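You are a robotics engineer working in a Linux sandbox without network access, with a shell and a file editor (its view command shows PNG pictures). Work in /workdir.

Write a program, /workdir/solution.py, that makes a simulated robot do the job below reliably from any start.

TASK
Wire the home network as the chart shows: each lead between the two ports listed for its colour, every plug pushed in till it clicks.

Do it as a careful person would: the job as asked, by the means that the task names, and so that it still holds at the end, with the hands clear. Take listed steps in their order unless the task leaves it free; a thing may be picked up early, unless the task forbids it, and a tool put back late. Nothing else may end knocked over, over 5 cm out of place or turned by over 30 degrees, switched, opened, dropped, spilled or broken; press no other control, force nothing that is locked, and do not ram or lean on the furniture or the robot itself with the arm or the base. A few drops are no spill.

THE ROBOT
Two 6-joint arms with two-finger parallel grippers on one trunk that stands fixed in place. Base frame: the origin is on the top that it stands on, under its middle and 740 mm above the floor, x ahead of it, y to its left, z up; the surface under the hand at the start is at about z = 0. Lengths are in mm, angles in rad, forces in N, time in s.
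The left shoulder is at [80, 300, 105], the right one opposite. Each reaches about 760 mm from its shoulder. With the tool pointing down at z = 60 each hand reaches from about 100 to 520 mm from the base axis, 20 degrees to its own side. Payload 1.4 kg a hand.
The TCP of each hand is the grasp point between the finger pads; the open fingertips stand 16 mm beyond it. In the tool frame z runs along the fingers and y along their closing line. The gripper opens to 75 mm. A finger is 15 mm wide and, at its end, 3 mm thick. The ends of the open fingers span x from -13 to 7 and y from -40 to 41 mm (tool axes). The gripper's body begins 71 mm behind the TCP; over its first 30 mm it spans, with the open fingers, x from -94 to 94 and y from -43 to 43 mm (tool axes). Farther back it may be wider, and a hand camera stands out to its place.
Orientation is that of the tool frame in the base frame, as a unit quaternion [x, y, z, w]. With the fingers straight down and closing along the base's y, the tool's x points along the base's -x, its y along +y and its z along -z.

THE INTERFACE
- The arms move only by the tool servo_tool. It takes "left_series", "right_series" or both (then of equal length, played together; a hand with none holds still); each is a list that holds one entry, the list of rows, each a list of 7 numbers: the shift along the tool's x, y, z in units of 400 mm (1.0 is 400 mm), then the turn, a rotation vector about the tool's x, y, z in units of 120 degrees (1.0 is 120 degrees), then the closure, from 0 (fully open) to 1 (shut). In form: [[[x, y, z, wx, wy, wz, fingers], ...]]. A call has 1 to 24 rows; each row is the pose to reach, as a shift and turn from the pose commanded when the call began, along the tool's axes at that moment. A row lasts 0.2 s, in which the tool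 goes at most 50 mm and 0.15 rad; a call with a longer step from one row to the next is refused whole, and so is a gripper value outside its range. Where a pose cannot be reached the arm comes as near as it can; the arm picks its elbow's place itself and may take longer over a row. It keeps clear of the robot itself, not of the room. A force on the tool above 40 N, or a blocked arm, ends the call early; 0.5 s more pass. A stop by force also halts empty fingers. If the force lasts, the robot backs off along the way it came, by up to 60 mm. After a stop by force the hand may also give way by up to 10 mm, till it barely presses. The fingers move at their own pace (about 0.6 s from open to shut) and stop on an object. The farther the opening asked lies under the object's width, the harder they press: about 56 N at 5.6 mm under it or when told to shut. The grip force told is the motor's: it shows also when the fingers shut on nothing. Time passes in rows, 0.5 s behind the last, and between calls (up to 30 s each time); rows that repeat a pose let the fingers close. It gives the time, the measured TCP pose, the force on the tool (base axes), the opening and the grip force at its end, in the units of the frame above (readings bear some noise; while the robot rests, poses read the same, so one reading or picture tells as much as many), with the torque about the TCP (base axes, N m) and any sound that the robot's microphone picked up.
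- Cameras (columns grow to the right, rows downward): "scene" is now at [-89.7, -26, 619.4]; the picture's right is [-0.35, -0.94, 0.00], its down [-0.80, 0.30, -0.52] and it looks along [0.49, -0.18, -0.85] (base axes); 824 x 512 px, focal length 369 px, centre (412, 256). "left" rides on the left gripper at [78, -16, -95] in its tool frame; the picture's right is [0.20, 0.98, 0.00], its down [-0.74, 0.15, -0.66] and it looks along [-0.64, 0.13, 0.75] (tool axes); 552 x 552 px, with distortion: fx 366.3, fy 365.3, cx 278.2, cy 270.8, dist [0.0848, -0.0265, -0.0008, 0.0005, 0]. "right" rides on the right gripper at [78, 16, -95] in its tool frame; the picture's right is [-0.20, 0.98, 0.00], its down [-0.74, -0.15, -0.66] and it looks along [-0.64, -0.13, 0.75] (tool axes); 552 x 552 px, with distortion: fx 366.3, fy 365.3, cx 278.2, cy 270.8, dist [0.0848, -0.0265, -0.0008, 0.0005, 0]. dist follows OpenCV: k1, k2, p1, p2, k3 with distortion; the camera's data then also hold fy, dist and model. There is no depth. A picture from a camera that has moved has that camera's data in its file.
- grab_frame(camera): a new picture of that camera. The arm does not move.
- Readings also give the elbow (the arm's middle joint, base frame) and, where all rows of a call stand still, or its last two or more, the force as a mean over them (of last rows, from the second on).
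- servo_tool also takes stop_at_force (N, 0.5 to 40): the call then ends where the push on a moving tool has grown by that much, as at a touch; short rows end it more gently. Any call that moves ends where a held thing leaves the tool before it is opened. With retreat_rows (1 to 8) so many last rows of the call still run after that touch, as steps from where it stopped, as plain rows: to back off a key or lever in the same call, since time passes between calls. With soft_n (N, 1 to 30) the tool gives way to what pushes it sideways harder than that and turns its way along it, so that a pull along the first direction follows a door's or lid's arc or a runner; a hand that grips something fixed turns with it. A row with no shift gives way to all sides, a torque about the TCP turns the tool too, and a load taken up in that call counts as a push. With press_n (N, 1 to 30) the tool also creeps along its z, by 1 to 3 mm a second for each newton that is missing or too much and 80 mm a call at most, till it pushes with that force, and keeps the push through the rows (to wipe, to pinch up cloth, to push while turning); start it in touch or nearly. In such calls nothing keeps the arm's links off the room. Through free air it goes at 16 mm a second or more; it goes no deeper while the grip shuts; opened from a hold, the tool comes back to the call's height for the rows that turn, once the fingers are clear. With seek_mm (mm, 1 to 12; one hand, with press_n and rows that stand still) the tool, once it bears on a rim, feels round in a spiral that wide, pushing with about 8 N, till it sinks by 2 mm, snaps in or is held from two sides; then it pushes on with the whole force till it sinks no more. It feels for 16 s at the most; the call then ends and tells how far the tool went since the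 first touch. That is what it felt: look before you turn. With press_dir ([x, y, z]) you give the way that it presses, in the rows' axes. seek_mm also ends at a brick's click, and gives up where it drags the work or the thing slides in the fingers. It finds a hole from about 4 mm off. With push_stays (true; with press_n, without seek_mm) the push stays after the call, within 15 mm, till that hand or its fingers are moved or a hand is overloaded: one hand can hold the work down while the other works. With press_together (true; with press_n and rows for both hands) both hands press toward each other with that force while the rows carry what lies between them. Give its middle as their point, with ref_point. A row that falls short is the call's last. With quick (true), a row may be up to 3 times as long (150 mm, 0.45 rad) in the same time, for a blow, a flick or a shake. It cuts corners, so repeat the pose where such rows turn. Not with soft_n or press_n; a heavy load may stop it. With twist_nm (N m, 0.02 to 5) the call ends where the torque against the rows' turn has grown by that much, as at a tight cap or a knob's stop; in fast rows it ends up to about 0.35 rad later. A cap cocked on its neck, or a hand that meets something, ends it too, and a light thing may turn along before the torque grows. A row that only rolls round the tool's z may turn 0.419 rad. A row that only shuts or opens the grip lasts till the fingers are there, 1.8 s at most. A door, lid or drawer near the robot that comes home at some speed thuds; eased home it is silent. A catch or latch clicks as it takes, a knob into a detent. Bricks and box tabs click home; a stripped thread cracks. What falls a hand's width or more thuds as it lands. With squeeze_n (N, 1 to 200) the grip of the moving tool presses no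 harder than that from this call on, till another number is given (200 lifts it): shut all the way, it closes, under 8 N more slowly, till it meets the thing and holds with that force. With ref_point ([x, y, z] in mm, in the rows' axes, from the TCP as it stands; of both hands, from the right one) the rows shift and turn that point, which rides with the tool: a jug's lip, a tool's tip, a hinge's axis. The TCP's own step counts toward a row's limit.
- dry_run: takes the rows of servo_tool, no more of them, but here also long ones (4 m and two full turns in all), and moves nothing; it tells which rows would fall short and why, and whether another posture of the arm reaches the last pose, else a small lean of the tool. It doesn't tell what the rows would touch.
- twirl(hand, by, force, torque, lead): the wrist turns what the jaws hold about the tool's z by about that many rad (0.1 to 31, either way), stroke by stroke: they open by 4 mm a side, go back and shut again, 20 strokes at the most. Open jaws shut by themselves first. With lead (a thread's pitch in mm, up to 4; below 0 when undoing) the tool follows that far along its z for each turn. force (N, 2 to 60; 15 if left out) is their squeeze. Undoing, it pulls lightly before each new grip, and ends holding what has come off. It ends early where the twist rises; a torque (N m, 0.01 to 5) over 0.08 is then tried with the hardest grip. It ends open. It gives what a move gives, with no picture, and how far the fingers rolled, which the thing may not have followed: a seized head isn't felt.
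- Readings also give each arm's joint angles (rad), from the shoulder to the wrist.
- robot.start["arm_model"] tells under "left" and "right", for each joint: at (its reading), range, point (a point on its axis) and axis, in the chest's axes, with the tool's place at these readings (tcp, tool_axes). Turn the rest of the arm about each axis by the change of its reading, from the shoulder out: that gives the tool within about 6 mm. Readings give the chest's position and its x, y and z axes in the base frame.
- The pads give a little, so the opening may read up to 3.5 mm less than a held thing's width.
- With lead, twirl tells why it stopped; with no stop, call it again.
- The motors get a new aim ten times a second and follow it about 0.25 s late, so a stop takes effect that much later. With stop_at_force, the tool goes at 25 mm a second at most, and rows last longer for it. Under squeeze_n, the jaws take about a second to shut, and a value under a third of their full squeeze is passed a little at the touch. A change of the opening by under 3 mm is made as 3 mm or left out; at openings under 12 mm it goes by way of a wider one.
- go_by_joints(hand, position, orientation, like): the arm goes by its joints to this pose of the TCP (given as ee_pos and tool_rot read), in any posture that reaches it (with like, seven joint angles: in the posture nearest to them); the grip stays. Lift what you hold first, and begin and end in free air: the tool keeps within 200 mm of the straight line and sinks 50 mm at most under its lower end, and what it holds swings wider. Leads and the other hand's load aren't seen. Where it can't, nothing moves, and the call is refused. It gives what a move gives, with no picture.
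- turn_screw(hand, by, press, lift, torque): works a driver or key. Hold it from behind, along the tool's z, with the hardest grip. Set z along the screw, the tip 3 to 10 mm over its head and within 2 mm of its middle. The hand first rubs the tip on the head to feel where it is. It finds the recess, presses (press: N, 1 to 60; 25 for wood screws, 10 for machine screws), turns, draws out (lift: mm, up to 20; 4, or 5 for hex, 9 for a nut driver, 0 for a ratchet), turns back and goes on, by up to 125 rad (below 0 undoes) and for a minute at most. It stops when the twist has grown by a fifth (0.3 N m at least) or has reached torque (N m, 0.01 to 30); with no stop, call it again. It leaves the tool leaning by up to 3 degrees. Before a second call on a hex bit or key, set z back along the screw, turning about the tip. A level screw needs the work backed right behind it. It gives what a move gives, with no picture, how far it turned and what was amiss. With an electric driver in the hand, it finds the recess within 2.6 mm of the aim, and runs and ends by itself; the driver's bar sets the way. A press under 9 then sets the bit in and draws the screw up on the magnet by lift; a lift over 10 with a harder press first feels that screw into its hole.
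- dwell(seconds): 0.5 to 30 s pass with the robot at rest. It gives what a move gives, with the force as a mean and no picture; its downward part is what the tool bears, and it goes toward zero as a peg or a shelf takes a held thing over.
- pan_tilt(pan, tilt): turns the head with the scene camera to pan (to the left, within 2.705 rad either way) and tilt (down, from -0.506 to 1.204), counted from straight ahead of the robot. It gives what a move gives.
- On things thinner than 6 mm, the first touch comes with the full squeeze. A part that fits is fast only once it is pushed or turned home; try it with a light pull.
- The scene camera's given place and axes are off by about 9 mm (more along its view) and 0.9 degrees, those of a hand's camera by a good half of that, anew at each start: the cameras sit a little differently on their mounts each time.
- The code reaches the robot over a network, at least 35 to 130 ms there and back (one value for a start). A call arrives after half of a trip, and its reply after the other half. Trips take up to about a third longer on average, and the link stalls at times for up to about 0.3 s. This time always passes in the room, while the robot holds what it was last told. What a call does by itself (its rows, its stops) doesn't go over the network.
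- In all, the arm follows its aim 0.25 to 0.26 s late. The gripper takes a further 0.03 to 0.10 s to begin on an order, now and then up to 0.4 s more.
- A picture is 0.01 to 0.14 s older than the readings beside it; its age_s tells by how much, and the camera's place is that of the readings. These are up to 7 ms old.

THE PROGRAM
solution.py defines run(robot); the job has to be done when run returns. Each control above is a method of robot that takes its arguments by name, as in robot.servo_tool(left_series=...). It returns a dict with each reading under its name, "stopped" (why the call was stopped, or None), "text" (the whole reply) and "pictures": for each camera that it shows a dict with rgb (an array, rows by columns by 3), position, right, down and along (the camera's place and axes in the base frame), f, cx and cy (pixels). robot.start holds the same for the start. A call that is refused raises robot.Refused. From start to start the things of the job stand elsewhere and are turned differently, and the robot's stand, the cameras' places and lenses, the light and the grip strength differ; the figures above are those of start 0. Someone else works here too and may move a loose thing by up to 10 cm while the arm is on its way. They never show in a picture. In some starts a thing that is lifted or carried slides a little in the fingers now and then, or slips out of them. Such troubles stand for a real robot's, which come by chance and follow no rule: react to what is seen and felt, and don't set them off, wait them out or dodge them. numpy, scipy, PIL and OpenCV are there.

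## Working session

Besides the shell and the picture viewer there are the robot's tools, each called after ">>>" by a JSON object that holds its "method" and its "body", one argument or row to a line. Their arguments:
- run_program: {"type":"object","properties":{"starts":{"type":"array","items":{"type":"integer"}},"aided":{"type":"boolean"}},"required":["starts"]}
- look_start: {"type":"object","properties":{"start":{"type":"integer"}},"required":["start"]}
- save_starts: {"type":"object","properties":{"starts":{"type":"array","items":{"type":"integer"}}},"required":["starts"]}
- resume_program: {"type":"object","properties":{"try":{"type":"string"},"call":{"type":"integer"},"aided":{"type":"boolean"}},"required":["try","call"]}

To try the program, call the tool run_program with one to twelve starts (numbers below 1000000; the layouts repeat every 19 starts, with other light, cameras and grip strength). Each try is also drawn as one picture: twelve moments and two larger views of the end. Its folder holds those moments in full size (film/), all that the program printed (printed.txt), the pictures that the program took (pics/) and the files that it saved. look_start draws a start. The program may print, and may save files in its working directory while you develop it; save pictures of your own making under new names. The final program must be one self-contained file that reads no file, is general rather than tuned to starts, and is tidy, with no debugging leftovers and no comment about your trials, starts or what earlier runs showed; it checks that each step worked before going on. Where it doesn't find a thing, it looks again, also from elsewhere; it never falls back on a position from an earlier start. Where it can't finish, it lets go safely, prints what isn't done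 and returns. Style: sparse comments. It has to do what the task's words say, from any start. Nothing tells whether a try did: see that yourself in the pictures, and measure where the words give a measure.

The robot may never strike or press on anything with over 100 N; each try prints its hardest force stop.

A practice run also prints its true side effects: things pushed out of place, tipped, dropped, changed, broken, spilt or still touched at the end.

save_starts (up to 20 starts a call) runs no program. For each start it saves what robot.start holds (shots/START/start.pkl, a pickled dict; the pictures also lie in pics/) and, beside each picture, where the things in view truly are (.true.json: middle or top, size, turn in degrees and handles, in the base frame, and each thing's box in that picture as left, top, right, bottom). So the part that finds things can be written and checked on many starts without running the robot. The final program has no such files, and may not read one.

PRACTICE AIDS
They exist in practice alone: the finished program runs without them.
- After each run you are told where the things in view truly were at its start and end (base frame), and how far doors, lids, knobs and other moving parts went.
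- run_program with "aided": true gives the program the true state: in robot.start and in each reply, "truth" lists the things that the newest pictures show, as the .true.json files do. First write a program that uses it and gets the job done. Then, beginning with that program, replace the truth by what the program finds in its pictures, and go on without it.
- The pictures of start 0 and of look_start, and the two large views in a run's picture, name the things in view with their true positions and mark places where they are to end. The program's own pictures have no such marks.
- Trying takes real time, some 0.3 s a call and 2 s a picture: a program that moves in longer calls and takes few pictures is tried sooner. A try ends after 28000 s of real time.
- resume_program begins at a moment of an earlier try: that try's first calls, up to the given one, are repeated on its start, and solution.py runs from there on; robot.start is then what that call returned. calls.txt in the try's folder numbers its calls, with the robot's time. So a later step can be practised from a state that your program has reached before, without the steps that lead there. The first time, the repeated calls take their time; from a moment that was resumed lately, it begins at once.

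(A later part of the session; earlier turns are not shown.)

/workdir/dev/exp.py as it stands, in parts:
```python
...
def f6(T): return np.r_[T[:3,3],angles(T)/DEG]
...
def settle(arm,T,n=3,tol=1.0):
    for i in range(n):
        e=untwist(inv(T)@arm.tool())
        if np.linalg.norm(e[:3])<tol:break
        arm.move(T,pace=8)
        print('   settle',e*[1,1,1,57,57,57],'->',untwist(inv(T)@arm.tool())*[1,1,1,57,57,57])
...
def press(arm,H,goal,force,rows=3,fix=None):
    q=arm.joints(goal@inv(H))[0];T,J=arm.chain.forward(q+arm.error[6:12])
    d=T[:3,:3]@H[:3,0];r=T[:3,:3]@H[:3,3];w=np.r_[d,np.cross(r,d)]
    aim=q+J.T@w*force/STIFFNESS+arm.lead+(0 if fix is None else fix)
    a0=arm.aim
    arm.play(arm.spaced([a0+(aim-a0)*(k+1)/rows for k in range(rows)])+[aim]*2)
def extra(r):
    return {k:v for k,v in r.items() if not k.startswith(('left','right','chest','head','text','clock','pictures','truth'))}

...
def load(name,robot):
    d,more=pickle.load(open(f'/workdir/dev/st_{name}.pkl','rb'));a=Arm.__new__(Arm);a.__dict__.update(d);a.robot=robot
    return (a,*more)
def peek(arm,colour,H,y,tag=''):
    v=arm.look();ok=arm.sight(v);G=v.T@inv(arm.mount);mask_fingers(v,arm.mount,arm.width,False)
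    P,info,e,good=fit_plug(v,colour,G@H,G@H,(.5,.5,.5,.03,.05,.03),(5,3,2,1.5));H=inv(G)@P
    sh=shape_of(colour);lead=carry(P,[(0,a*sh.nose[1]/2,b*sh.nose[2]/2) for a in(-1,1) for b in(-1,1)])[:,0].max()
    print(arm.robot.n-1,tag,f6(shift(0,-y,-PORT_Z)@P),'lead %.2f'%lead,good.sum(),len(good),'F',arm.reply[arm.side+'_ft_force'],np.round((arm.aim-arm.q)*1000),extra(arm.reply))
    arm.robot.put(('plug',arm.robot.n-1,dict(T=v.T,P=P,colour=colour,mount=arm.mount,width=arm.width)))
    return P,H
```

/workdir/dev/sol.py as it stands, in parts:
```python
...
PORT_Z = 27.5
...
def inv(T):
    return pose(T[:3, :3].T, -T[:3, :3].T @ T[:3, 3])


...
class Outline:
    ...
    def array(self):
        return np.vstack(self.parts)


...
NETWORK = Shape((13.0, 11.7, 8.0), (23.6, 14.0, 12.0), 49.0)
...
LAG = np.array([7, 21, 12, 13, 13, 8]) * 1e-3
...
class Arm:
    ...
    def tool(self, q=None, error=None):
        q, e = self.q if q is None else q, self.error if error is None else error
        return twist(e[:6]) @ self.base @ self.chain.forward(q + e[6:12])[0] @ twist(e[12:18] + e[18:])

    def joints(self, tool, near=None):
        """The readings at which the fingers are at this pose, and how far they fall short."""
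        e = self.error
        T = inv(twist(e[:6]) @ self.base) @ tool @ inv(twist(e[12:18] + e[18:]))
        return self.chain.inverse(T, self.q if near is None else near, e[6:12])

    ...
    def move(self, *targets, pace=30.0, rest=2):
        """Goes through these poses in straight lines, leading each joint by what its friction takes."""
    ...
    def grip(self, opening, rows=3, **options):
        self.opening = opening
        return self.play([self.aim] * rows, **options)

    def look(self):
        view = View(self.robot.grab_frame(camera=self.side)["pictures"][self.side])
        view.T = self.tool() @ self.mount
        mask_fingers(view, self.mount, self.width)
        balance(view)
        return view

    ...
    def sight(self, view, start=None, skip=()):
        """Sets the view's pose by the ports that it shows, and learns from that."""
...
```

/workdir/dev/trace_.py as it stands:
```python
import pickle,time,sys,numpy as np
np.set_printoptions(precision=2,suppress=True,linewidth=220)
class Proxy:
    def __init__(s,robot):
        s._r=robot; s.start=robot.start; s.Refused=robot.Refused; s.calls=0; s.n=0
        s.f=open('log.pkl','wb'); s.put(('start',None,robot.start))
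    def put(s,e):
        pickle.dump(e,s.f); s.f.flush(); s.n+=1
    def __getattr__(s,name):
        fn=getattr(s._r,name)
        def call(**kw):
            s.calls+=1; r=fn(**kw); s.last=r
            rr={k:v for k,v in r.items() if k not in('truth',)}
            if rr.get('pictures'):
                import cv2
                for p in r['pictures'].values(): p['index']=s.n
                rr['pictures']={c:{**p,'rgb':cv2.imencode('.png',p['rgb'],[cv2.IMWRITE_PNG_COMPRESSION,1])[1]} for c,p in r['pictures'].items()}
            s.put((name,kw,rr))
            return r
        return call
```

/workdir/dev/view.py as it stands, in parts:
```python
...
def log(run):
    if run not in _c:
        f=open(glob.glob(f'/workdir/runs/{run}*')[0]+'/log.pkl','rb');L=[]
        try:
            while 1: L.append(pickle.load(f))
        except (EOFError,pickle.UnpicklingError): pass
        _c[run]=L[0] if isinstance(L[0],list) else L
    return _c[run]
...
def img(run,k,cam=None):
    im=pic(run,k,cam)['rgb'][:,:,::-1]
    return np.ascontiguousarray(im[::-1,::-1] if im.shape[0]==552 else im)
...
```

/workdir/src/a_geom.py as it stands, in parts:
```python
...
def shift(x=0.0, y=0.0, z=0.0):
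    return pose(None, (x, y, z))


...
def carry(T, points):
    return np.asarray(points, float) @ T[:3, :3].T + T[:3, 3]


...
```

>>> {"method": "run_program", "body": {
  "starts": [0]
}}

```text
start 0: the program ran to its end; ended at 63 s after 53 calls; force stops 0; side effects: net orange lead a is still touched; picture: runs/010_start0/film.png
truly, at the start (base frame, mm): red patch lead middle [334.0, 148.0, 3.0]; red plug middle [429.0, 173.0, 6.0], turned -87.0 degrees; red plug middle [431.0, 133.0, 6.0], turned -87.0 degrees; yellow patch lead middle [327.0, 272.0, 3.0]; yellow plug middle [419.0, 305.0, 6.0], turned -83.0 degrees; yellow plug middle [424.0, 265.0, 6.0], turned -83.0 degrees; green patch lead middle [349.0, -147.0, 3.0]; green plug middle [441.0, -82.0, 6.0], turned -65.0 degrees; green plug middle [458.0, -118.0, 6.0], turned -65.0 degrees; orange patch lead middle [284.0, 70.0, 3.0]; orange plug middle [396.0, 84.0, 6.0], turned -93.0 degrees; orange plug middle [394.0, 44.0, 6.0], turned -93.0 degrees; blue patch lead middle [275.0, 3.0, 3.0]; blue plug middle [388.0, 8.0, 6.0], turned -98.0 degrees; blue plug middle [383.0, -32.0, 6.0], turned -98.0 degrees; pink patch lead middle [210.0, -282.0, 3.0]
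truly, at the end (base frame, mm): red patch lead middle [334.0, 148.0, 3.0]; red plug middle [429.0, 173.0, 6.0], turned -87.0 degrees; red plug middle [431.0, 133.0, 6.0], turned -87.0 degrees; yellow patch lead middle [327.0, 272.0, 3.0]; green patch lead middle [349.0, -147.0, 3.0]; green plug middle [441.0, -82.0, 6.0], turned -65.0 degrees; green plug middle [458.0, -118.0, 6.0], turned -65.0 degrees; orange patch lead middle [358.0, 27.0, 9.0]; orange plug middle [469.0, 10.0, 28.0], turned -91.0 degrees; orange plug middle [462.0, 32.0, 6.0], turned -79.0 degrees; blue patch lead middle [276.0, 1.0, 3.0]; blue plug middle [389.0, 6.0, 6.0], turned -92.0 degrees; blue plug middle [383.0, -32.0, 6.0], turned -98.0 degrees; pink patch lead middle [210.0, -282.0, 3.0]; pink plug middle [312.0, -235.0, 6.0], turned -76.0 degrees; pink plug middle [322.0, -274.0, 6.0], turned -76.0 degrees
88.85   6.01  -3.7   -0.46   0.42] 37 49 sd [0.53 0.09 0.21 0.79 0.37 0.25] in tool [-26.24  -0.41  27.24]
width 12.9 55.7
24 plug True [-70.52  89.52   6.23  -3.73  -0.66   1.41] 26 27 sd [0.64 0.13 0.23 1.36 0.46 0.29] in tool [-25.74  -0.07  26.83]
27 held True [-81.29  91.46  44.82  -3.25  -0.51   1.44] 27 28 sd [0.45 0.11 0.24 1.21 0.52 0.27] in tool [ 25.73   0.21 -26.83   0.08  26.9    0.96] w 12.9 model [-81.19  91.25  45.01]
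30 held True [-19.42  16.86  27.02  -0.16  -0.01   0.13] 27 28 sd [0.45 0.11 0.23 1.15 0.48 0.26] in tool [ 25.83   0.08 -26.76  -0.13  26.62   0.83] w 12.9 model [-19.52  16.87  27.15]
CHECKPOINT a 26
   settle [ 0.34  1.03 -0.37 -0.07  0.17  0.01] -> [-3.1  -1.05 -0.84  0.1  -0.46 -0.22]
   settle [-3.1  -1.05 -0.84  0.1  -0.46 -0.22] -> [-0.48 -0.19  1.75  0.03 -0.14 -0.25]
   settle [-0.48 -0.19  1.75  0.03 -0.14 -0.25] -> [ 0.79  0.18 -0.09  0.07  0.43 -0.09]
36 near [-6.5  -0.25 -3.9   7.92  8.24  0.58] lead -5.13 23 28 F [-1.6, -0.1, -3.2] [ -0. -25. -15.   5.  -7.  -9.] {'stopped': None}
39 in [ 0.34 -0.33  0.2   7.97  9.04  0.41] lead 1.77 25 28 F [-7.2, 4.2, -1.6] [ -5.  23. -14. -22.  -7.  -6.] {'stopped': None}
42 in [ 0.58 -0.18 -2.38  7.59  8.57  0.78] lead 1.94 24 28 F [5.3, -6.6, 3.5] [ -9. -18.  14. -30.  20.  -8.] {'stopped': None}
45 in [ 0.89 -0.01 -2.39  7.38  9.45  0.45] lead 2.29 25 28 F [-10.4, 5.9, -0.5] [-16.  23. -15. -51.  -0.  -6.] {'stopped': None}
48 slide [ 0.94 -0.15 -2.38  7.1   9.5   0.69] lead 2.32 25 28 F [-11.7, 6.0, -0.3] [-19.  21. -16. -75.  29.  10.] {'stopped': None}
51 slide [ 0.9  -0.14 -2.35  7.51  9.71  0.87] lead 2.33 25 28 F [-8.7, 4.3, 1.6] [-18.  18. -18. -89.  41.  13.] {'stopped': None}
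54 slide [ 1.31  0.22 -1.18  8.2   9.07 -0.01] lead 2.77 21 28 F [-9.8, 5.4, -0.6] [-16.  16. -21. -97.  51.  13.] {'stopped': None}
57 slide [ 1.22  0.25 -0.95  7.91  9.28  1.68] lead 2.65 18 28 F [-5.0, 4.2, -3.4] [ -2.  13. -17. -26.  39.  -8.] {'stopped': None}
60 slide [ 1.22  0.22 -0.98  7.94  9.95  1.89] lead 2.69 18 28 F [-11.4, 8.4, -3.5] [ -8.   9. -18. -74. -11.  16.] {'stopped': None}
63 slide [ 1.16  0.24 -0.92  8.4   9.6   1.74] lead 2.66 18 28 F [-8.2, 7.3, -7.6] [  6. -21. -39. -95.  31.  18.] {'stopped': None}
66 straight [ 2.24  0.47 -1.11  5.13  6.07  2.54] lead 3.17 22 28 F [6.1, -4.8, 1.7] [  5. -32.  14. -82.  24.  -8.] {'stopped': None}
69 straight [ 2.74  0.5  -1.23  0.39  1.9   1.68] lead 2.91 21 27 F [5.9, -4.8, 0.9] [  5. -32.   8. -79.  19.  -7.] {'stopped': None}
```

```bash
cd /workdir; sed -n '/CHECKPOINT/,$p' $(ls -d runs/* | tail -1)/printed.txt
```

```text
CHECKPOINT a 26
   settle [ 0.34  1.03 -0.37 -0.07  0.17  0.01] -> [-3.1  -1.05 -0.84  0.1  -0.46 -0.22]
   settle [-3.1  -1.05 -0.84  0.1  -0.46 -0.22] -> [-0.48 -0.19  1.75  0.03 -0.14 -0.25]
   settle [-0.48 -0.19  1.75  0.03 -0.14 -0.25] -> [ 0.79  0.18 -0.09  0.07  0.43 -0.09]
36 near [-6.5  -0.25 -3.9   7.92  8.24  0.58] lead -5.13 23 28 F [-1.6, -0.1, -3.2] [ -0. -25. -15.   5.  -7.  -9.] {'stopped': None}
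39 in [ 0.34 -0.33  0.2   7.97  9.04  0.41] lead 1.77 25 28 F [-7.2, 4.2, -1.6] [ -5.  23. -14. -22.  -7.  -6.] {'stopped': None}
42 in [ 0.58 -0.18 -2.38  7.59  8.57  0.78] lead 1.94 24 28 F [5.3, -6.6, 3.5] [ -9. -18.  14. -30.  20.  -8.] {'stopped': None}
45 in [ 0.89 -0.01 -2.39  7.38  9.45  0.45] lead 2.29 25 28 F [-10.4, 5.9, -0.5] [-16.  23. -15. -51.  -0.  -6.] {'stopped': None}
48 slide [ 0.94 -0.15 -2.38  7.1   9.5   0.69] lead 2.32 25 28 F [-11.7, 6.0, -0.3] [-19.  21. -16. -75.  29.  10.] {'stopped': None}
51 slide [ 0.9  -0.14 -2.35  7.51  9.71  0.87] lead 2.33 25 28 F [-8.7, 4.3, 1.6] [-18.  18. -18. -89.  41.  13.] {'stopped': None}
54 slide [ 1.31  0.22 -1.18  8.2   9.07 -0.01] lead 2.77 21 28 F [-9.8, 5.4, -0.6] [-16.  16. -21. -97.  51.  13.] {'stopped': None}
57 slide [ 1.22  0.25 -0.95  7.91  9.28  1.68] lead 2.65 18 28 F [-5.0, 4.2, -3.4] [ -2.  13. -17. -26.  39.  -8.] {'stopped': None}
60 slide [ 1.22  0.22 -0.98  7.94  9.95  1.89] lead 2.69 18 28 F [-11.4, 8.4, -3.5] [ -8.   9. -18. -74. -11.  16.] {'stopped': None}
63 slide [ 1.16  0.24 -0.92  8.4   9.6   1.74] lead 2.66 18 28 F [-8.2, 7.3, -7.6] [  6. -21. -39. -95.  31.  18.] {'stopped': None}
66 straight [ 2.24  0.47 -1.11  5.13  6.07  2.54] lead 3.17 22 28 F [6.1, -4.8, 1.7] [  5. -32.  14. -82.  24.  -8.] {'stopped': None}
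69 straight [ 2.74  0.5  -1.23  0.39  1.9   1.68] lead 2.91 21 27 F [5.9, -4.8, 0.9] [  5. -32.   8. -79.  19.  -7.] {'stopped': None}
```

```bash
cat > /workdir/solution.py <<'E'
import sys
sys.path.insert(0,'/workdir/dev')
from exp import *
def run(robot):
    robot=Proxy(robot)
    arm,H,y=load('a',robot)
    T=shift(-4,y,PORT_Z)@inv(H);arm.move(T,pace=6);settle(arm,T,3)
    P,H=peek(arm,'orange',H,y,'near')
    for x in(0,3,6):
        arm.move(shift(x,y,PORT_Z)@inv(H),pace=3);P,H=peek(arm,'orange',H,y,'in')
    for k in range(12):
        if P[0,3]>2:break
        e=np.array([y,PORT_Z])-P[1:3,3];M=arm.tool()@H
        arm.move(shift(4,*(M[1:3,3]+e*1.3))@inv(H),pace=3);P,H=peek(arm,'orange',H,y,'fix')
    arm.lead=np.zeros(6)
    for F in(1,2,4,6,8,10,12,14,16,18,20,23,26):
        press(arm,H,shift(9,y,PORT_Z),F)
        P,H=peek(arm,'orange',H,y,F)
        if 'click' in arm.reply['text']: print(arm.reply['text']);break
    press(arm,H,shift(P[0,3]+3,y,PORT_Z),0,6);peek(arm,'orange',H,y)
    arm.grip(26,4);peek(arm,'orange',H,y)
    arm.move(shift(-10,0,40)@arm.tool());arm.look()
E
```

```text
(no output)
```

>>> {"method": "resume_program", "body": {
  "try": "010_start0",
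  "call": 26
}}

```text
start 0: the program ran to its end; ended at 77 s after 49 calls; force stops 0; side effects: none; picture: runs/011_start0/film.png
truly, at the start (base frame, mm): red patch lead middle [334.0, 148.0, 3.0]; red plug middle [429.0, 173.0, 6.0], turned -87.0 degrees; red plug middle [431.0, 133.0, 6.0], turned -87.0 degrees; yellow patch lead middle [327.0, 272.0, 3.0]; yellow plug middle [419.0, 305.0, 6.0], turned -83.0 degrees; yellow plug middle [424.0, 265.0, 6.0], turned -83.0 degrees; green patch lead middle [349.0, -147.0, 3.0]; green plug middle [441.0, -82.0, 6.0], turned -65.0 degrees; green plug middle [458.0, -118.0, 6.0], turned -65.0 degrees; orange patch lead middle [284.0, 70.0, 3.0]; orange plug middle [396.0, 84.0, 6.0], turned -93.0 degrees; orange plug middle [394.0, 44.0, 6.0], turned -93.0 degrees; blue patch lead middle [275.0, 3.0, 3.0]; blue plug middle [388.0, 8.0, 6.0], turned -98.0 degrees; blue plug middle [383.0, -32.0, 6.0], turned -98.0 degrees; pink patch lead middle [210.0, -282.0, 3.0]
truly, at the end (base frame, mm): red patch lead middle [334.0, 148.0, 3.0]; red plug middle [429.0, 173.0, 6.0], turned -87.0 degrees; red plug middle [431.0, 133.0, 6.0], turned -87.0 degrees; yellow patch lead middle [327.0, 272.0, 3.0]; yellow plug middle [424.0, 265.0, 6.0], turned -83.0 degrees; green patch lead middle [349.0, -147.0, 3.0]; green plug middle [441.0, -82.0, 6.0], turned -65.0 degrees; green plug middle [458.0, -118.0, 6.0], turned -65.0 degrees; orange patch lead middle [359.0, 29.0, 9.0]; orange plug middle [472.0, 10.0, 28.0], turned -92.0 degrees; orange plug middle [463.0, 31.0, 6.0], turned -81.0 degrees; blue patch lead middle [276.0, 2.0, 3.0]; blue plug middle [389.0, 7.0, 6.0], turned -94.0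 degrees; blue plug middle [383.0, -32.0, 6.0], turned -98.0 degrees; pink patch lead middle [210.0, -282.0, 3.0]; pink plug middle [312.0, -235.0, 6.0], turned -76.0 degrees
 0.22] lead -0.18 25 28 F [-8.1, 3.1, -1.3] [-17.  22. -28. -35.  21.  -7.] {'stopped': None}
17 fix [-0.25 -2.28 -3.   -0.74  0.5   0.19] lead -0.14 25 28 F [2.0, -6.7, 2.2] [-22. -26.  13. -40.  29.  -7.] {'stopped': None}
20 fix [-0.21 -2.25 -3.   -0.76  0.59  0.08] lead -0.09 24 28 F [-2.3, -1.4, -2.9] [-28. -32. -24. -40.  35.  -5.] {'stopped': None}
23 fix [ 2.14  0.64 -0.78  0.72  1.32 -0.34] lead 2.30 26 28 F [-4.3, -0.6, -6.7] [-24. -35. -19. -47.  43.   2.] {'stopped': None}
26 1 [ 2.13  0.67 -0.92  0.44  1.62 -0.25] lead 2.29 25 28 F [-4.1, 1.4, -1.4] [ -6.   4.  -6. -41.  23. -16.] {'stopped': None}
29 2 [ 2.17  0.67 -0.96  0.12  1.63 -0.11] lead 2.29 25 28 F [-3.3, 0.1, -1.4] [ -9.   1.  -3. -63.  34. -10.] {'stopped': None}
32 4 [ 2.37  0.6  -0.94  0.02  1.31 -0.16] lead 2.46 26 28 F [-3.3, -1.5, -1.7] [-15.  -2.  -7. -98.  53. -10.] {'stopped': None}
35 6 [ 2.67  0.57 -1.16 -0.07  1.71 -0.06] lead 2.80 24 28 F [-9.4, 3.1, -2.7] [ -22.   -0.  -20. -125.   69.   -5.] {'stopped': None}
38 8 [ 2.71  0.57 -1.19 -0.1   1.57 -0.03] lead 2.83 25 28 F [-6.9, 0.0, -1.7] [ -28.   -9.  -11. -173.   91.   -7.] {'stopped': None}
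41 10 [ 2.82  0.57 -1.24 -0.19  1.71  0.06] lead 2.96 24 28 F [-9.1, 1.0, -1.8] [ -34.  -10.  -17. -206.  109.   -5.] {'stopped': None}
44 12 [ 2.89  0.57 -1.27 -0.27  1.58 -0.05] lead 3.03 24 28 F [-10.4, -2.3, -0.8] [ -41.  -14.  -18. -246.  129.   -6.] {'stopped': None}
47 14 [ 3.5   0.66 -1.52 -0.18  1.76 -0.1 ] lead 3.64 24 27 F [-8.0, -4.4, 2.1] [ -48.  -12.  -32. -271.  146.   -4.] {'stopped': None}
50 16 [ 4.23  0.73 -1.82 -0.12  1.85 -0.04] lead 4.38 23 27 F [-10.6, -3.3, -0.3] [ -52.  -19.  -28. -311.  168.   -5.] {'stopped': None}
53 18 [ 4.56  0.8  -1.97 -0.05  1.95  0.09] lead 4.70 21 27 F [-13.1, -3.3, -0.5] [ -59.  -25.  -25. -353.  187.   -6.] {'stopped': None}
56 20 [ 5.18  0.84 -2.23 -0.03  2.1   0.35] lead 5.33 21 28 F [-12.3, -5.9, 3.6] [ -66.  -30.  -26. -391.  204.   -6.] {'stopped': None}
59 23 [ 5.62  0.86 -2.38 -0.05  2.21  0.1 ] lead 5.78 19 28 F [-13.9, -4.6, 3.2] [ -77.  -37.  -27. -447.  230.   -5.] {'stopped': None}
62 26 [ 6.07  0.79 -2.44 -0.36  2.1   0.07] lead 6.25 19 28 F [-15.6, -7.5, 4.9] [ -86.  -37.  -39. -491.  263.   -4.] {'stopped': None}
65  [ 6.06  0.88 -2.51 -0.49  2.73  0.08] lead 6.30 18 28 F [2.9, -3.4, 2.2] [ -1. -16.  30. -51.  32.   5.] {'stopped': None}
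68  [12.67  0.01  0.62 -0.74 -0.19  1.99] lead 12.76 10 48 F [2.9, -2.3, 1.4] [ -0. -16.  31. -28.  16.   7.] {'stopped': None}
```

```bash
cd /workdir; cat $(ls -d runs/* | tail -1)/printed.txt
```

```text
   settle [ 0.22  1.28 -0.25  0.23 -0.    0.18] -> [ 0.93 -0.45 -0.66  0.02  0.13  0.46]
   settle [ 0.93 -0.45 -0.66  0.02  0.13  0.46] -> [-3.75 -0.74  0.46 -0.01 -0.51 -0.56]
   settle [-3.75 -0.74  0.46 -0.01 -0.51 -0.56] -> [ 6.87  2.18  3.26 -0.48  0.92  0.49]
5 near [-9.25  1.89 -8.01 -0.21  0.83  0.97] lead -9.17 26 28 F [3.2, -2.4, -0.8] [  5. -23.  -1.  13. -11.  -5.] {'stopped': None}
8 in [-1.51 -3.48  0.29 -0.23  0.6   0.28] lead -1.45 26 28 F [-4.5, 2.6, -0.6] [ -6.  17. -14.   5. -11.  -5.] {'stopped': None}
11 in [-0.37 -3.25 -1.82 -0.39  0.48  0.11] lead -0.30 24 28 F [4.2, -5.2, 1.7] [ -9. -24.  13. -29.  -4.  -8.] {'stopped': None}
14 in [-0.31 -3.27 -2.02 -0.75  0.86  0.22] lead -0.18 25 28 F [-8.1, 3.1, -1.3] [-17.  22. -28. -35.  21.  -7.] {'stopped': None}
17 fix [-0.25 -2.28 -3.   -0.74  0.5   0.19] lead -0.14 25 28 F [2.0, -6.7, 2.2] [-22. -26.  13. -40.  29.  -7.] {'stopped': None}
20 fix [-0.21 -2.25 -3.   -0.76  0.59  0.08] lead -0.09 24 28 F [-2.3, -1.4, -2.9] [-28. -32. -24. -40.  35.  -5.] {'stopped': None}
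23 fix [ 2.14  0.64 -0.78  0.72  1.32 -0.34] lead 2.30 26 28 F [-4.3, -0.6, -6.7] [-24. -35. -19. -47.  43.   2.] {'stopped': None}
26 1 [ 2.13  0.67 -0.92  0.44  1.62 -0.25] lead 2.29 25 28 F [-4.1, 1.4, -1.4] [ -6.   4.  -6. -41.  23. -16.] {'stopped': None}
29 2 [ 2.17  0.67 -0.96  0.12  1.63 -0.11] lead 2.29 25 28 F [-3.3, 0.1, -1.4] [ -9.   1.  -3. -63.  34. -10.] {'stopped': None}
32 4 [ 2.37  0.6  -0.94  0.02  1.31 -0.16] lead 2.46 26 28 F [-3.3, -1.5, -1.7] [-15.  -2.  -7. -98.  53. -10.] {'stopped': None}
35 6 [ 2.67  0.57 -1.16 -0.07  1.71 -0.06] lead 2.80 24 28 F [-9.4, 3.1, -2.7] [ -22.   -0.  -20. -125.   69.   -5.] {'stopped': None}
38 8 [ 2.71  0.57 -1.19 -0.1   1.57 -0.03] lead 2.83 25 28 F [-6.9, 0.0, -1.7] [ -28.   -9.  -11. -173.   91.   -7.] {'stopped': None}
41 10 [ 2.82  0.57 -1.24 -0.19  1.71  0.06] lead 2.96 24 28 F [-9.1, 1.0, -1.8] [ -34.  -10.  -17. -206.  109.   -5.] {'stopped': None}
44 12 [ 2.89  0.57 -1.27 -0.27  1.58 -0.05] lead 3.03 24 28 F [-10.4, -2.3, -0.8] [ -41.  -14.  -18. -246.  129.   -6.] {'stopped': None}
47 14 [ 3.5   0.66 -1.52 -0.18  1.76 -0.1 ] lead 3.64 24 27 F [-8.0, -4.4, 2.1] [ -48.  -12.  -32. -271.  146.   -4.] {'stopped': None}
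50 16 [ 4.23  0.73 -1.82 -0.12  1.85 -0.04] lead 4.38 23 27 F [-10.6, -3.3, -0.3] [ -52.  -19.  -28. -311.  168.   -5.] {'stopped': None}
53 18 [ 4.56  0.8  -1.97 -0.05  1.95  0.09] lead 4.70 21 27 F [-13.1, -3.3, -0.5] [ -59.  -25.  -25. -353.  187.   -6.] {'stopped': None}
56 20 [ 5.18  0.84 -2.23 -0.03  2.1   0.35] lead 5.33 21 28 F [-12.3, -5.9, 3.6] [ -66.  -30.  -26. -391.  204.   -6.] {'stopped': None}
59 23 [ 5.62  0.86 -2.38 -0.05  2.21  0.1 ] lead 5.78 19 28 F [-13.9, -4.6, 3.2] [ -77.  -37.  -27. -447.  230.   -5.] {'stopped': None}
62 26 [ 6.07  0.79 -2.44 -0.36  2.1   0.07] lead 6.25 19 28 F [-15.6, -7.5, 4.9] [ -86.  -37.  -39. -491.  263.   -4.] {'stopped': None}
65  [ 6.06  0.88 -2.51 -0.49  2.73  0.08] lead 6.30 18 28 F [2.9, -3.4, 2.2] [ -1. -16.  30. -51.  32.   5.] {'stopped': None}
68  [12.67  0.01  0.62 -0.74 -0.19  1.99] lead 12.76 10 48 F [2.9, -2.3, 1.4] [ -0. -16.  31. -28.  16.   7.] {'stopped': None}
```

```bash
cd /workdir/dev; python3 ov.py 011 3 4 11 23 41 50 62 68; python3 -c "
from view import *
L=log('011');k=len(L)-1
cv2.imwrite('/workdir/v/n.png',cv2.resize(img('011',k),None,fx=2,fy=2))"
```

```text
(no output)
```

View /workdir/v/m.png

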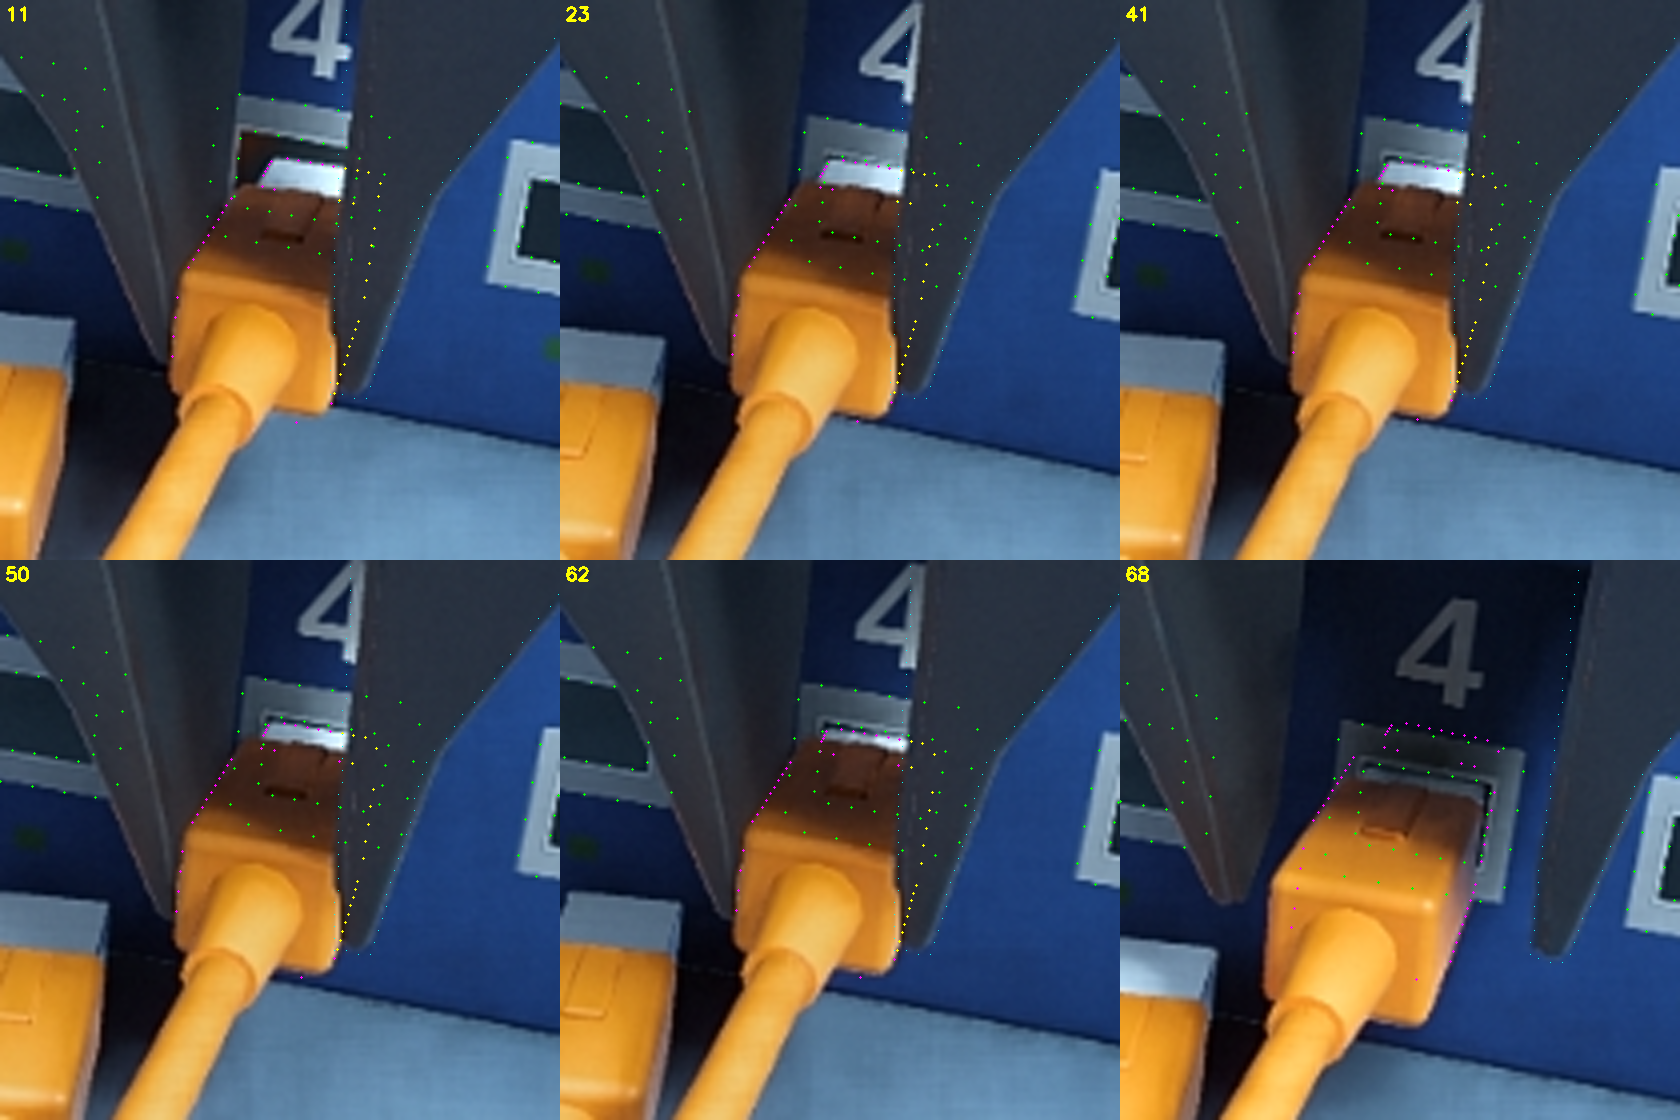

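View /workdir/v/n.png

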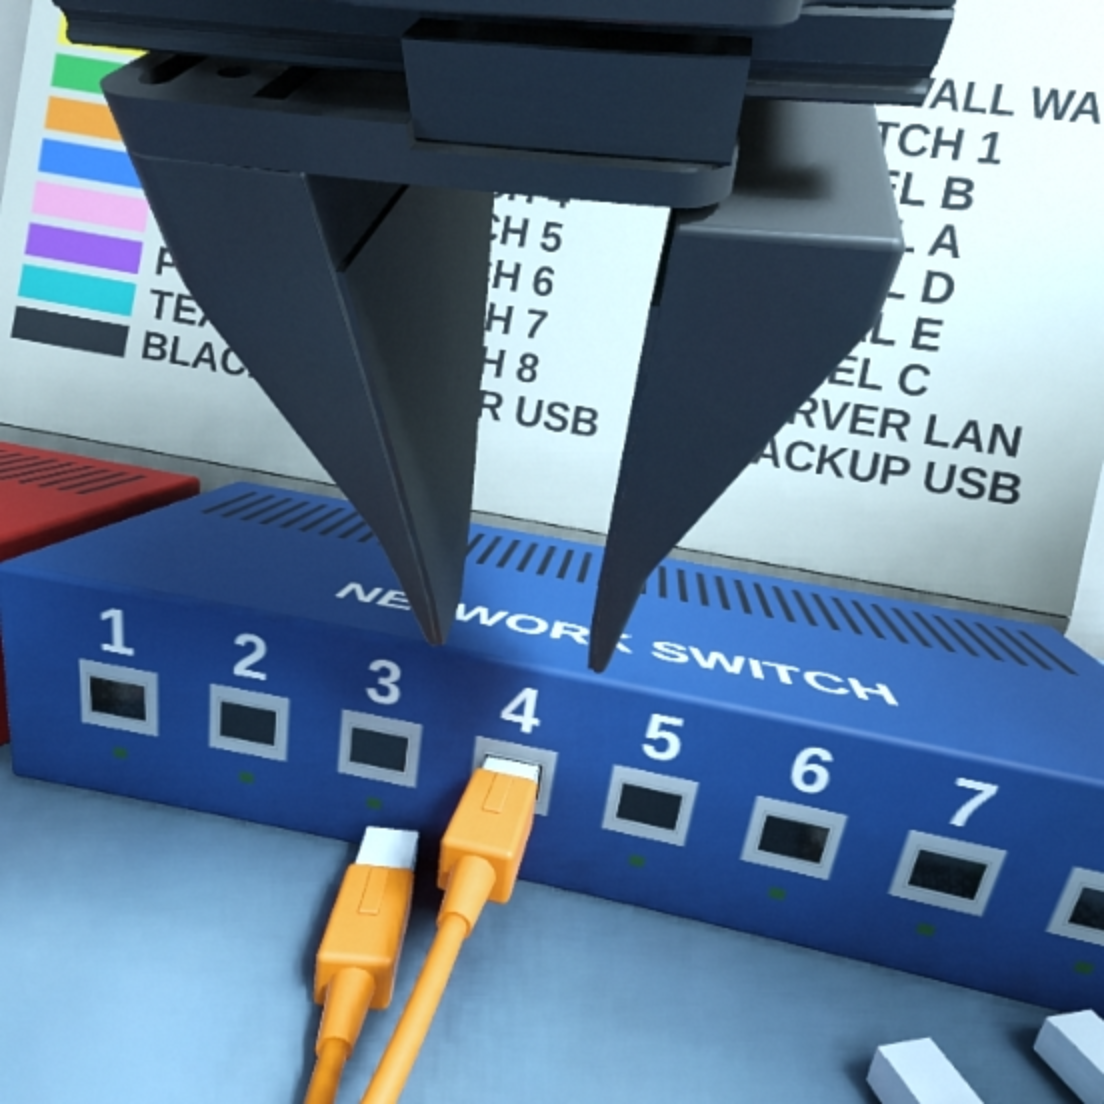

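```bash
cd /workdir/dev; cat >> exp.py <<'E'
def peek2(arm,H,y,tag=''):
    v=arm.look();ok=arm.sight(v);G=v.T@inv(arm.mount);P=G@H
    sh=NETWORK;lead=carry(P,[(0,a*sh.nose[1]/2,b*sh.nose[2]/2) for a in(-1,1) for b in(-1,1)])[:,0].max()
    print(arm.robot.n-1,tag,f6(shift(0,-y,-PORT_Z)@P),'lead %.2f'%lead,'F',arm.reply[arm.side+'_ft_force'],np.round((arm.aim-arm.q)*1000),extra(arm.reply))
    arm.robot.put(('plug',arm.robot.n-1,dict(T=v.T,P=P,colour='orange',mount=arm.mount,width=arm.width)))
    return P
E
cat > /workdir/solution.py <<'E'
import sys
sys.path.insert(0,'/workdir/dev')
from exp import *
def run(robot):
    robot=Proxy(robot)
    arm,H,y=load('a',robot)
    rng=np.random.default_rng(0)
    lag=np.array([-LAG,LAG])
    for k in range(36):
        o=rng.uniform(-2,2,2)
        arm.lag=lag.copy()
        arm.move(shift(-14,y+o[0],PORT_Z+o[1])@inv(H),pace=10,rest=0)
        arm.move(shift(-3,y+o[0],PORT_Z+o[1])@inv(H),pace=4)
        P=peek2(arm,H,y,'  near %.1f %.1f'%tuple(o))
        if P[0,3]>0:break
        q=arm.joints(shift(-3,y+o[0],PORT_Z+o[1])@inv(H))[0];arm.lead=arm.aim-q
        press(arm,H,shift(1,y+o[0],PORT_Z+o[1]),2.5)
        P=peek2(arm,H,y,'touch')
        if k>28 and P[0,3]>1.5:break
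    for i in range(1,20):
        press(arm,H,shift(2+1.5*i,y,PORT_Z),min(2+2*i,20))
        P=peek2(arm,H,y,i)
        if 'click' in arm.reply['text']: print(arm.reply['text']);break
    arm.lead=0;press(arm,H,shift(P[0,3],y,PORT_Z),0,6);peek2(arm,H,y)
    arm.grip(26,4);peek2(arm,H,y)
    arm.move(shift(-10,0,40)@arm.tool());arm.look()
E
```

```text
(no output)
```

>>> {"method": "resume_program", "body": {
  "try": "010_start0",
  "call": 26
}}

```text
start 0: the program ran to its end; ended at 217 s after 204 calls; force stops 0; side effects: none; picture: runs/012_start0/film.png
truly, at the start (base frame, mm): red patch lead middle [334.0, 148.0, 3.0]; red plug middle [429.0, 173.0, 6.0], turned -87.0 degrees; red plug middle [431.0, 133.0, 6.0], turned -87.0 degrees; yellow patch lead middle [327.0, 272.0, 3.0]; yellow plug middle [419.0, 305.0, 6.0], turned -83.0 degrees; yellow plug middle [424.0, 265.0, 6.0], turned -83.0 degrees; green patch lead middle [349.0, -147.0, 3.0]; green plug middle [441.0, -82.0, 6.0], turned -65.0 degrees; green plug middle [458.0, -118.0, 6.0], turned -65.0 degrees; orange patch lead middle [284.0, 70.0, 3.0]; orange plug middle [396.0, 84.0, 6.0], turned -93.0 degrees; orange plug middle [394.0, 44.0, 6.0], turned -93.0 degrees; blue patch lead middle [275.0, 3.0, 3.0]; blue plug middle [388.0, 8.0, 6.0], turned -98.0 degrees; blue plug middle [383.0, -32.0, 6.0], turned -98.0 degrees; pink patch lead middle [210.0, -282.0, 3.0]
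truly, at the end (base frame, mm): red patch lead middle [334.0, 148.0, 3.0]; red plug middle [429.0, 173.0, 6.0], turned -87.0 degrees; red plug middle [431.0, 133.0, 6.0], turned -87.0 degrees; yellow patch lead middle [327.0, 272.0, 3.0]; green patch lead middle [349.0, -147.0, 3.0]; green plug middle [441.0, -82.0, 6.0], turned -65.0 degrees; green plug middle [458.0, -118.0, 6.0], turned -65.0 degrees; orange patch lead middle [362.0, 27.0, 10.0]; orange plug middle [474.0, 10.0, 28.0], turned -91.0 degrees; orange plug middle [465.0, 22.0, 6.0], turned -87.0 degrees; blue patch lead middle [276.0, 1.0, 3.0]; blue plug middle [389.0, 7.0, 6.0], turned -93.0 degrees; blue plug middle [383.0, -32.0, 6.0], turned -98.0 degrees; pink patch lead middle [210.0, -282.0, 3.0]; pink plug middle [312.0, -235.0, 6.0], turned -76.0 degrees; pink plug middle [322.0, -274.0, 6.0], turned -76.0 degrees
 {'stopped': None}
232 3 [ 5.68  0.01  0.68 -0.11  0.02  0.11] lead 5.69 F [-13.7, 3.4, -1.7] [ -36.   16.  -32. -133.   62.   -7.] {'stopped': None}
235 4 [ 5.79  0.    0.68 -0.23  0.07  0.25] lead 5.82 F [-17.3, 5.0, -1.5] [ -44.   17.  -41. -169.   80.   -7.] {'stopped': None}
238 5 [ 6.6  -0.01  0.65 -0.37  0.19  0.48] lead 6.65 F [-15.1, 2.6, 0.1] [ -53.   14.  -44. -210.   97.   -6.] {'stopped': None}
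241 6 [ 6.69 -0.01  0.65 -0.52  0.27  0.61] lead 6.77 F [-19.8, 3.2, -1.8] [ -62.   14.  -50. -248.  114.   -3.] {'stopped': None}
244 7 [ 7.5  -0.02  0.63 -0.63  0.3   0.66] lead 7.58 F [-23.7, 4.9, -1.7] [ -69.   15.  -59. -283.  133.   -4.] {'stopped': None}
247 8 [ 7.59 -0.03  0.63 -0.85  0.42  0.82] lead 7.70 F [-26.7, 5.2, -1.8] [ -78.   14.  -66. -322.  151.    0.] {'stopped': None}
250 9 [ 7.75 -0.04  0.57 -0.96  0.8   0.9 ] lead 7.90 F [-27.2, 3.3, -0.7] [ -86.   11.  -66. -367.  174.   -1.] {'stopped': None}
253 10 [ 7.82 -0.04  0.57 -1.02  0.89  0.95] lead 7.99 F [-29.2, 5.1, -1.8] [ -88.   15.  -73. -367.  173.   -2.] {'stopped': None}
256 11 [ 7.91 -0.06  0.52 -1.14  1.26  0.93] lead 8.11 F [-29.9, 6.0, -1.5] [ -89.   15.  -73. -373.  177.    0.] {'stopped': None}
259 12 [ 7.96 -0.06  0.49 -1.28  1.6   1.08] lead 8.21 F [-30.1, 6.4, -1.0] [ -91.   15.  -71. -380.  178.    1.] {'stopped': None}
262 13 [ 8.   -0.06  0.44 -1.28  1.67  1.11] lead 8.25 F [-31.2, 5.7, -1.6] [ -93.   19.  -76. -381.  178.   -1.] {'stopped': None}
265 14 [ 8.05 -0.05  0.26 -1.26  2.08  1.17] lead 8.32 F [-31.8, 6.4, -1.5] [ -94.   17.  -72. -391.  180.   -3.] {'stopped': None}
268 15 [ 8.11 -0.05  0.13 -1.24  2.31  1.19] lead 8.40 F [-33.1, 5.8, -1.9] [ -95.   18.  -73. -395.  181.   -5.] {'stopped': None}
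271 16 [ 8.16 -0.06  0.06 -1.24  2.43  1.15] lead 8.46 F [-32.7, 6.3, -1.1] [ -97.   22.  -80. -395.  182.   -6.] {'stopped': None}
274 17 [ 8.22 -0.06 -0.19 -1.24  2.9   1.14] lead 8.55 F [-33.3, 6.3, -1.3] [ -96.   20.  -74. -406.  186.   -8.] {'stopped': None}
277 18 [ 8.27 -0.06 -0.32 -1.24  3.11  1.14] lead 8.62 F [-33.6, 7.0, -1.4] [ -98.   22.  -77. -409.  188.  -10.] {'stopped': None}
280 19 [ 8.34 -0.06 -0.61 -1.22  3.61  1.23] lead 8.72 F [-34.4, 6.4, -1.7] [ -98.   17.  -67. -423.  190.  -11.] {'stopped': None}
283  [ 8.42 -0.09 -0.47 -0.73  1.59 -0.36] lead 8.60 F [3.9, -4.4, 4.2] [ -1.  -8.  18. -27.  29.  12.] {'stopped': None}
286  [10.91  1.92  0.33 -0.03  0.95  0.06] lead 10.98 F [0.8, -0.5, 0.7] [ -1.  -8.  17. -24.  14.   5.] {'stopped': None}
```

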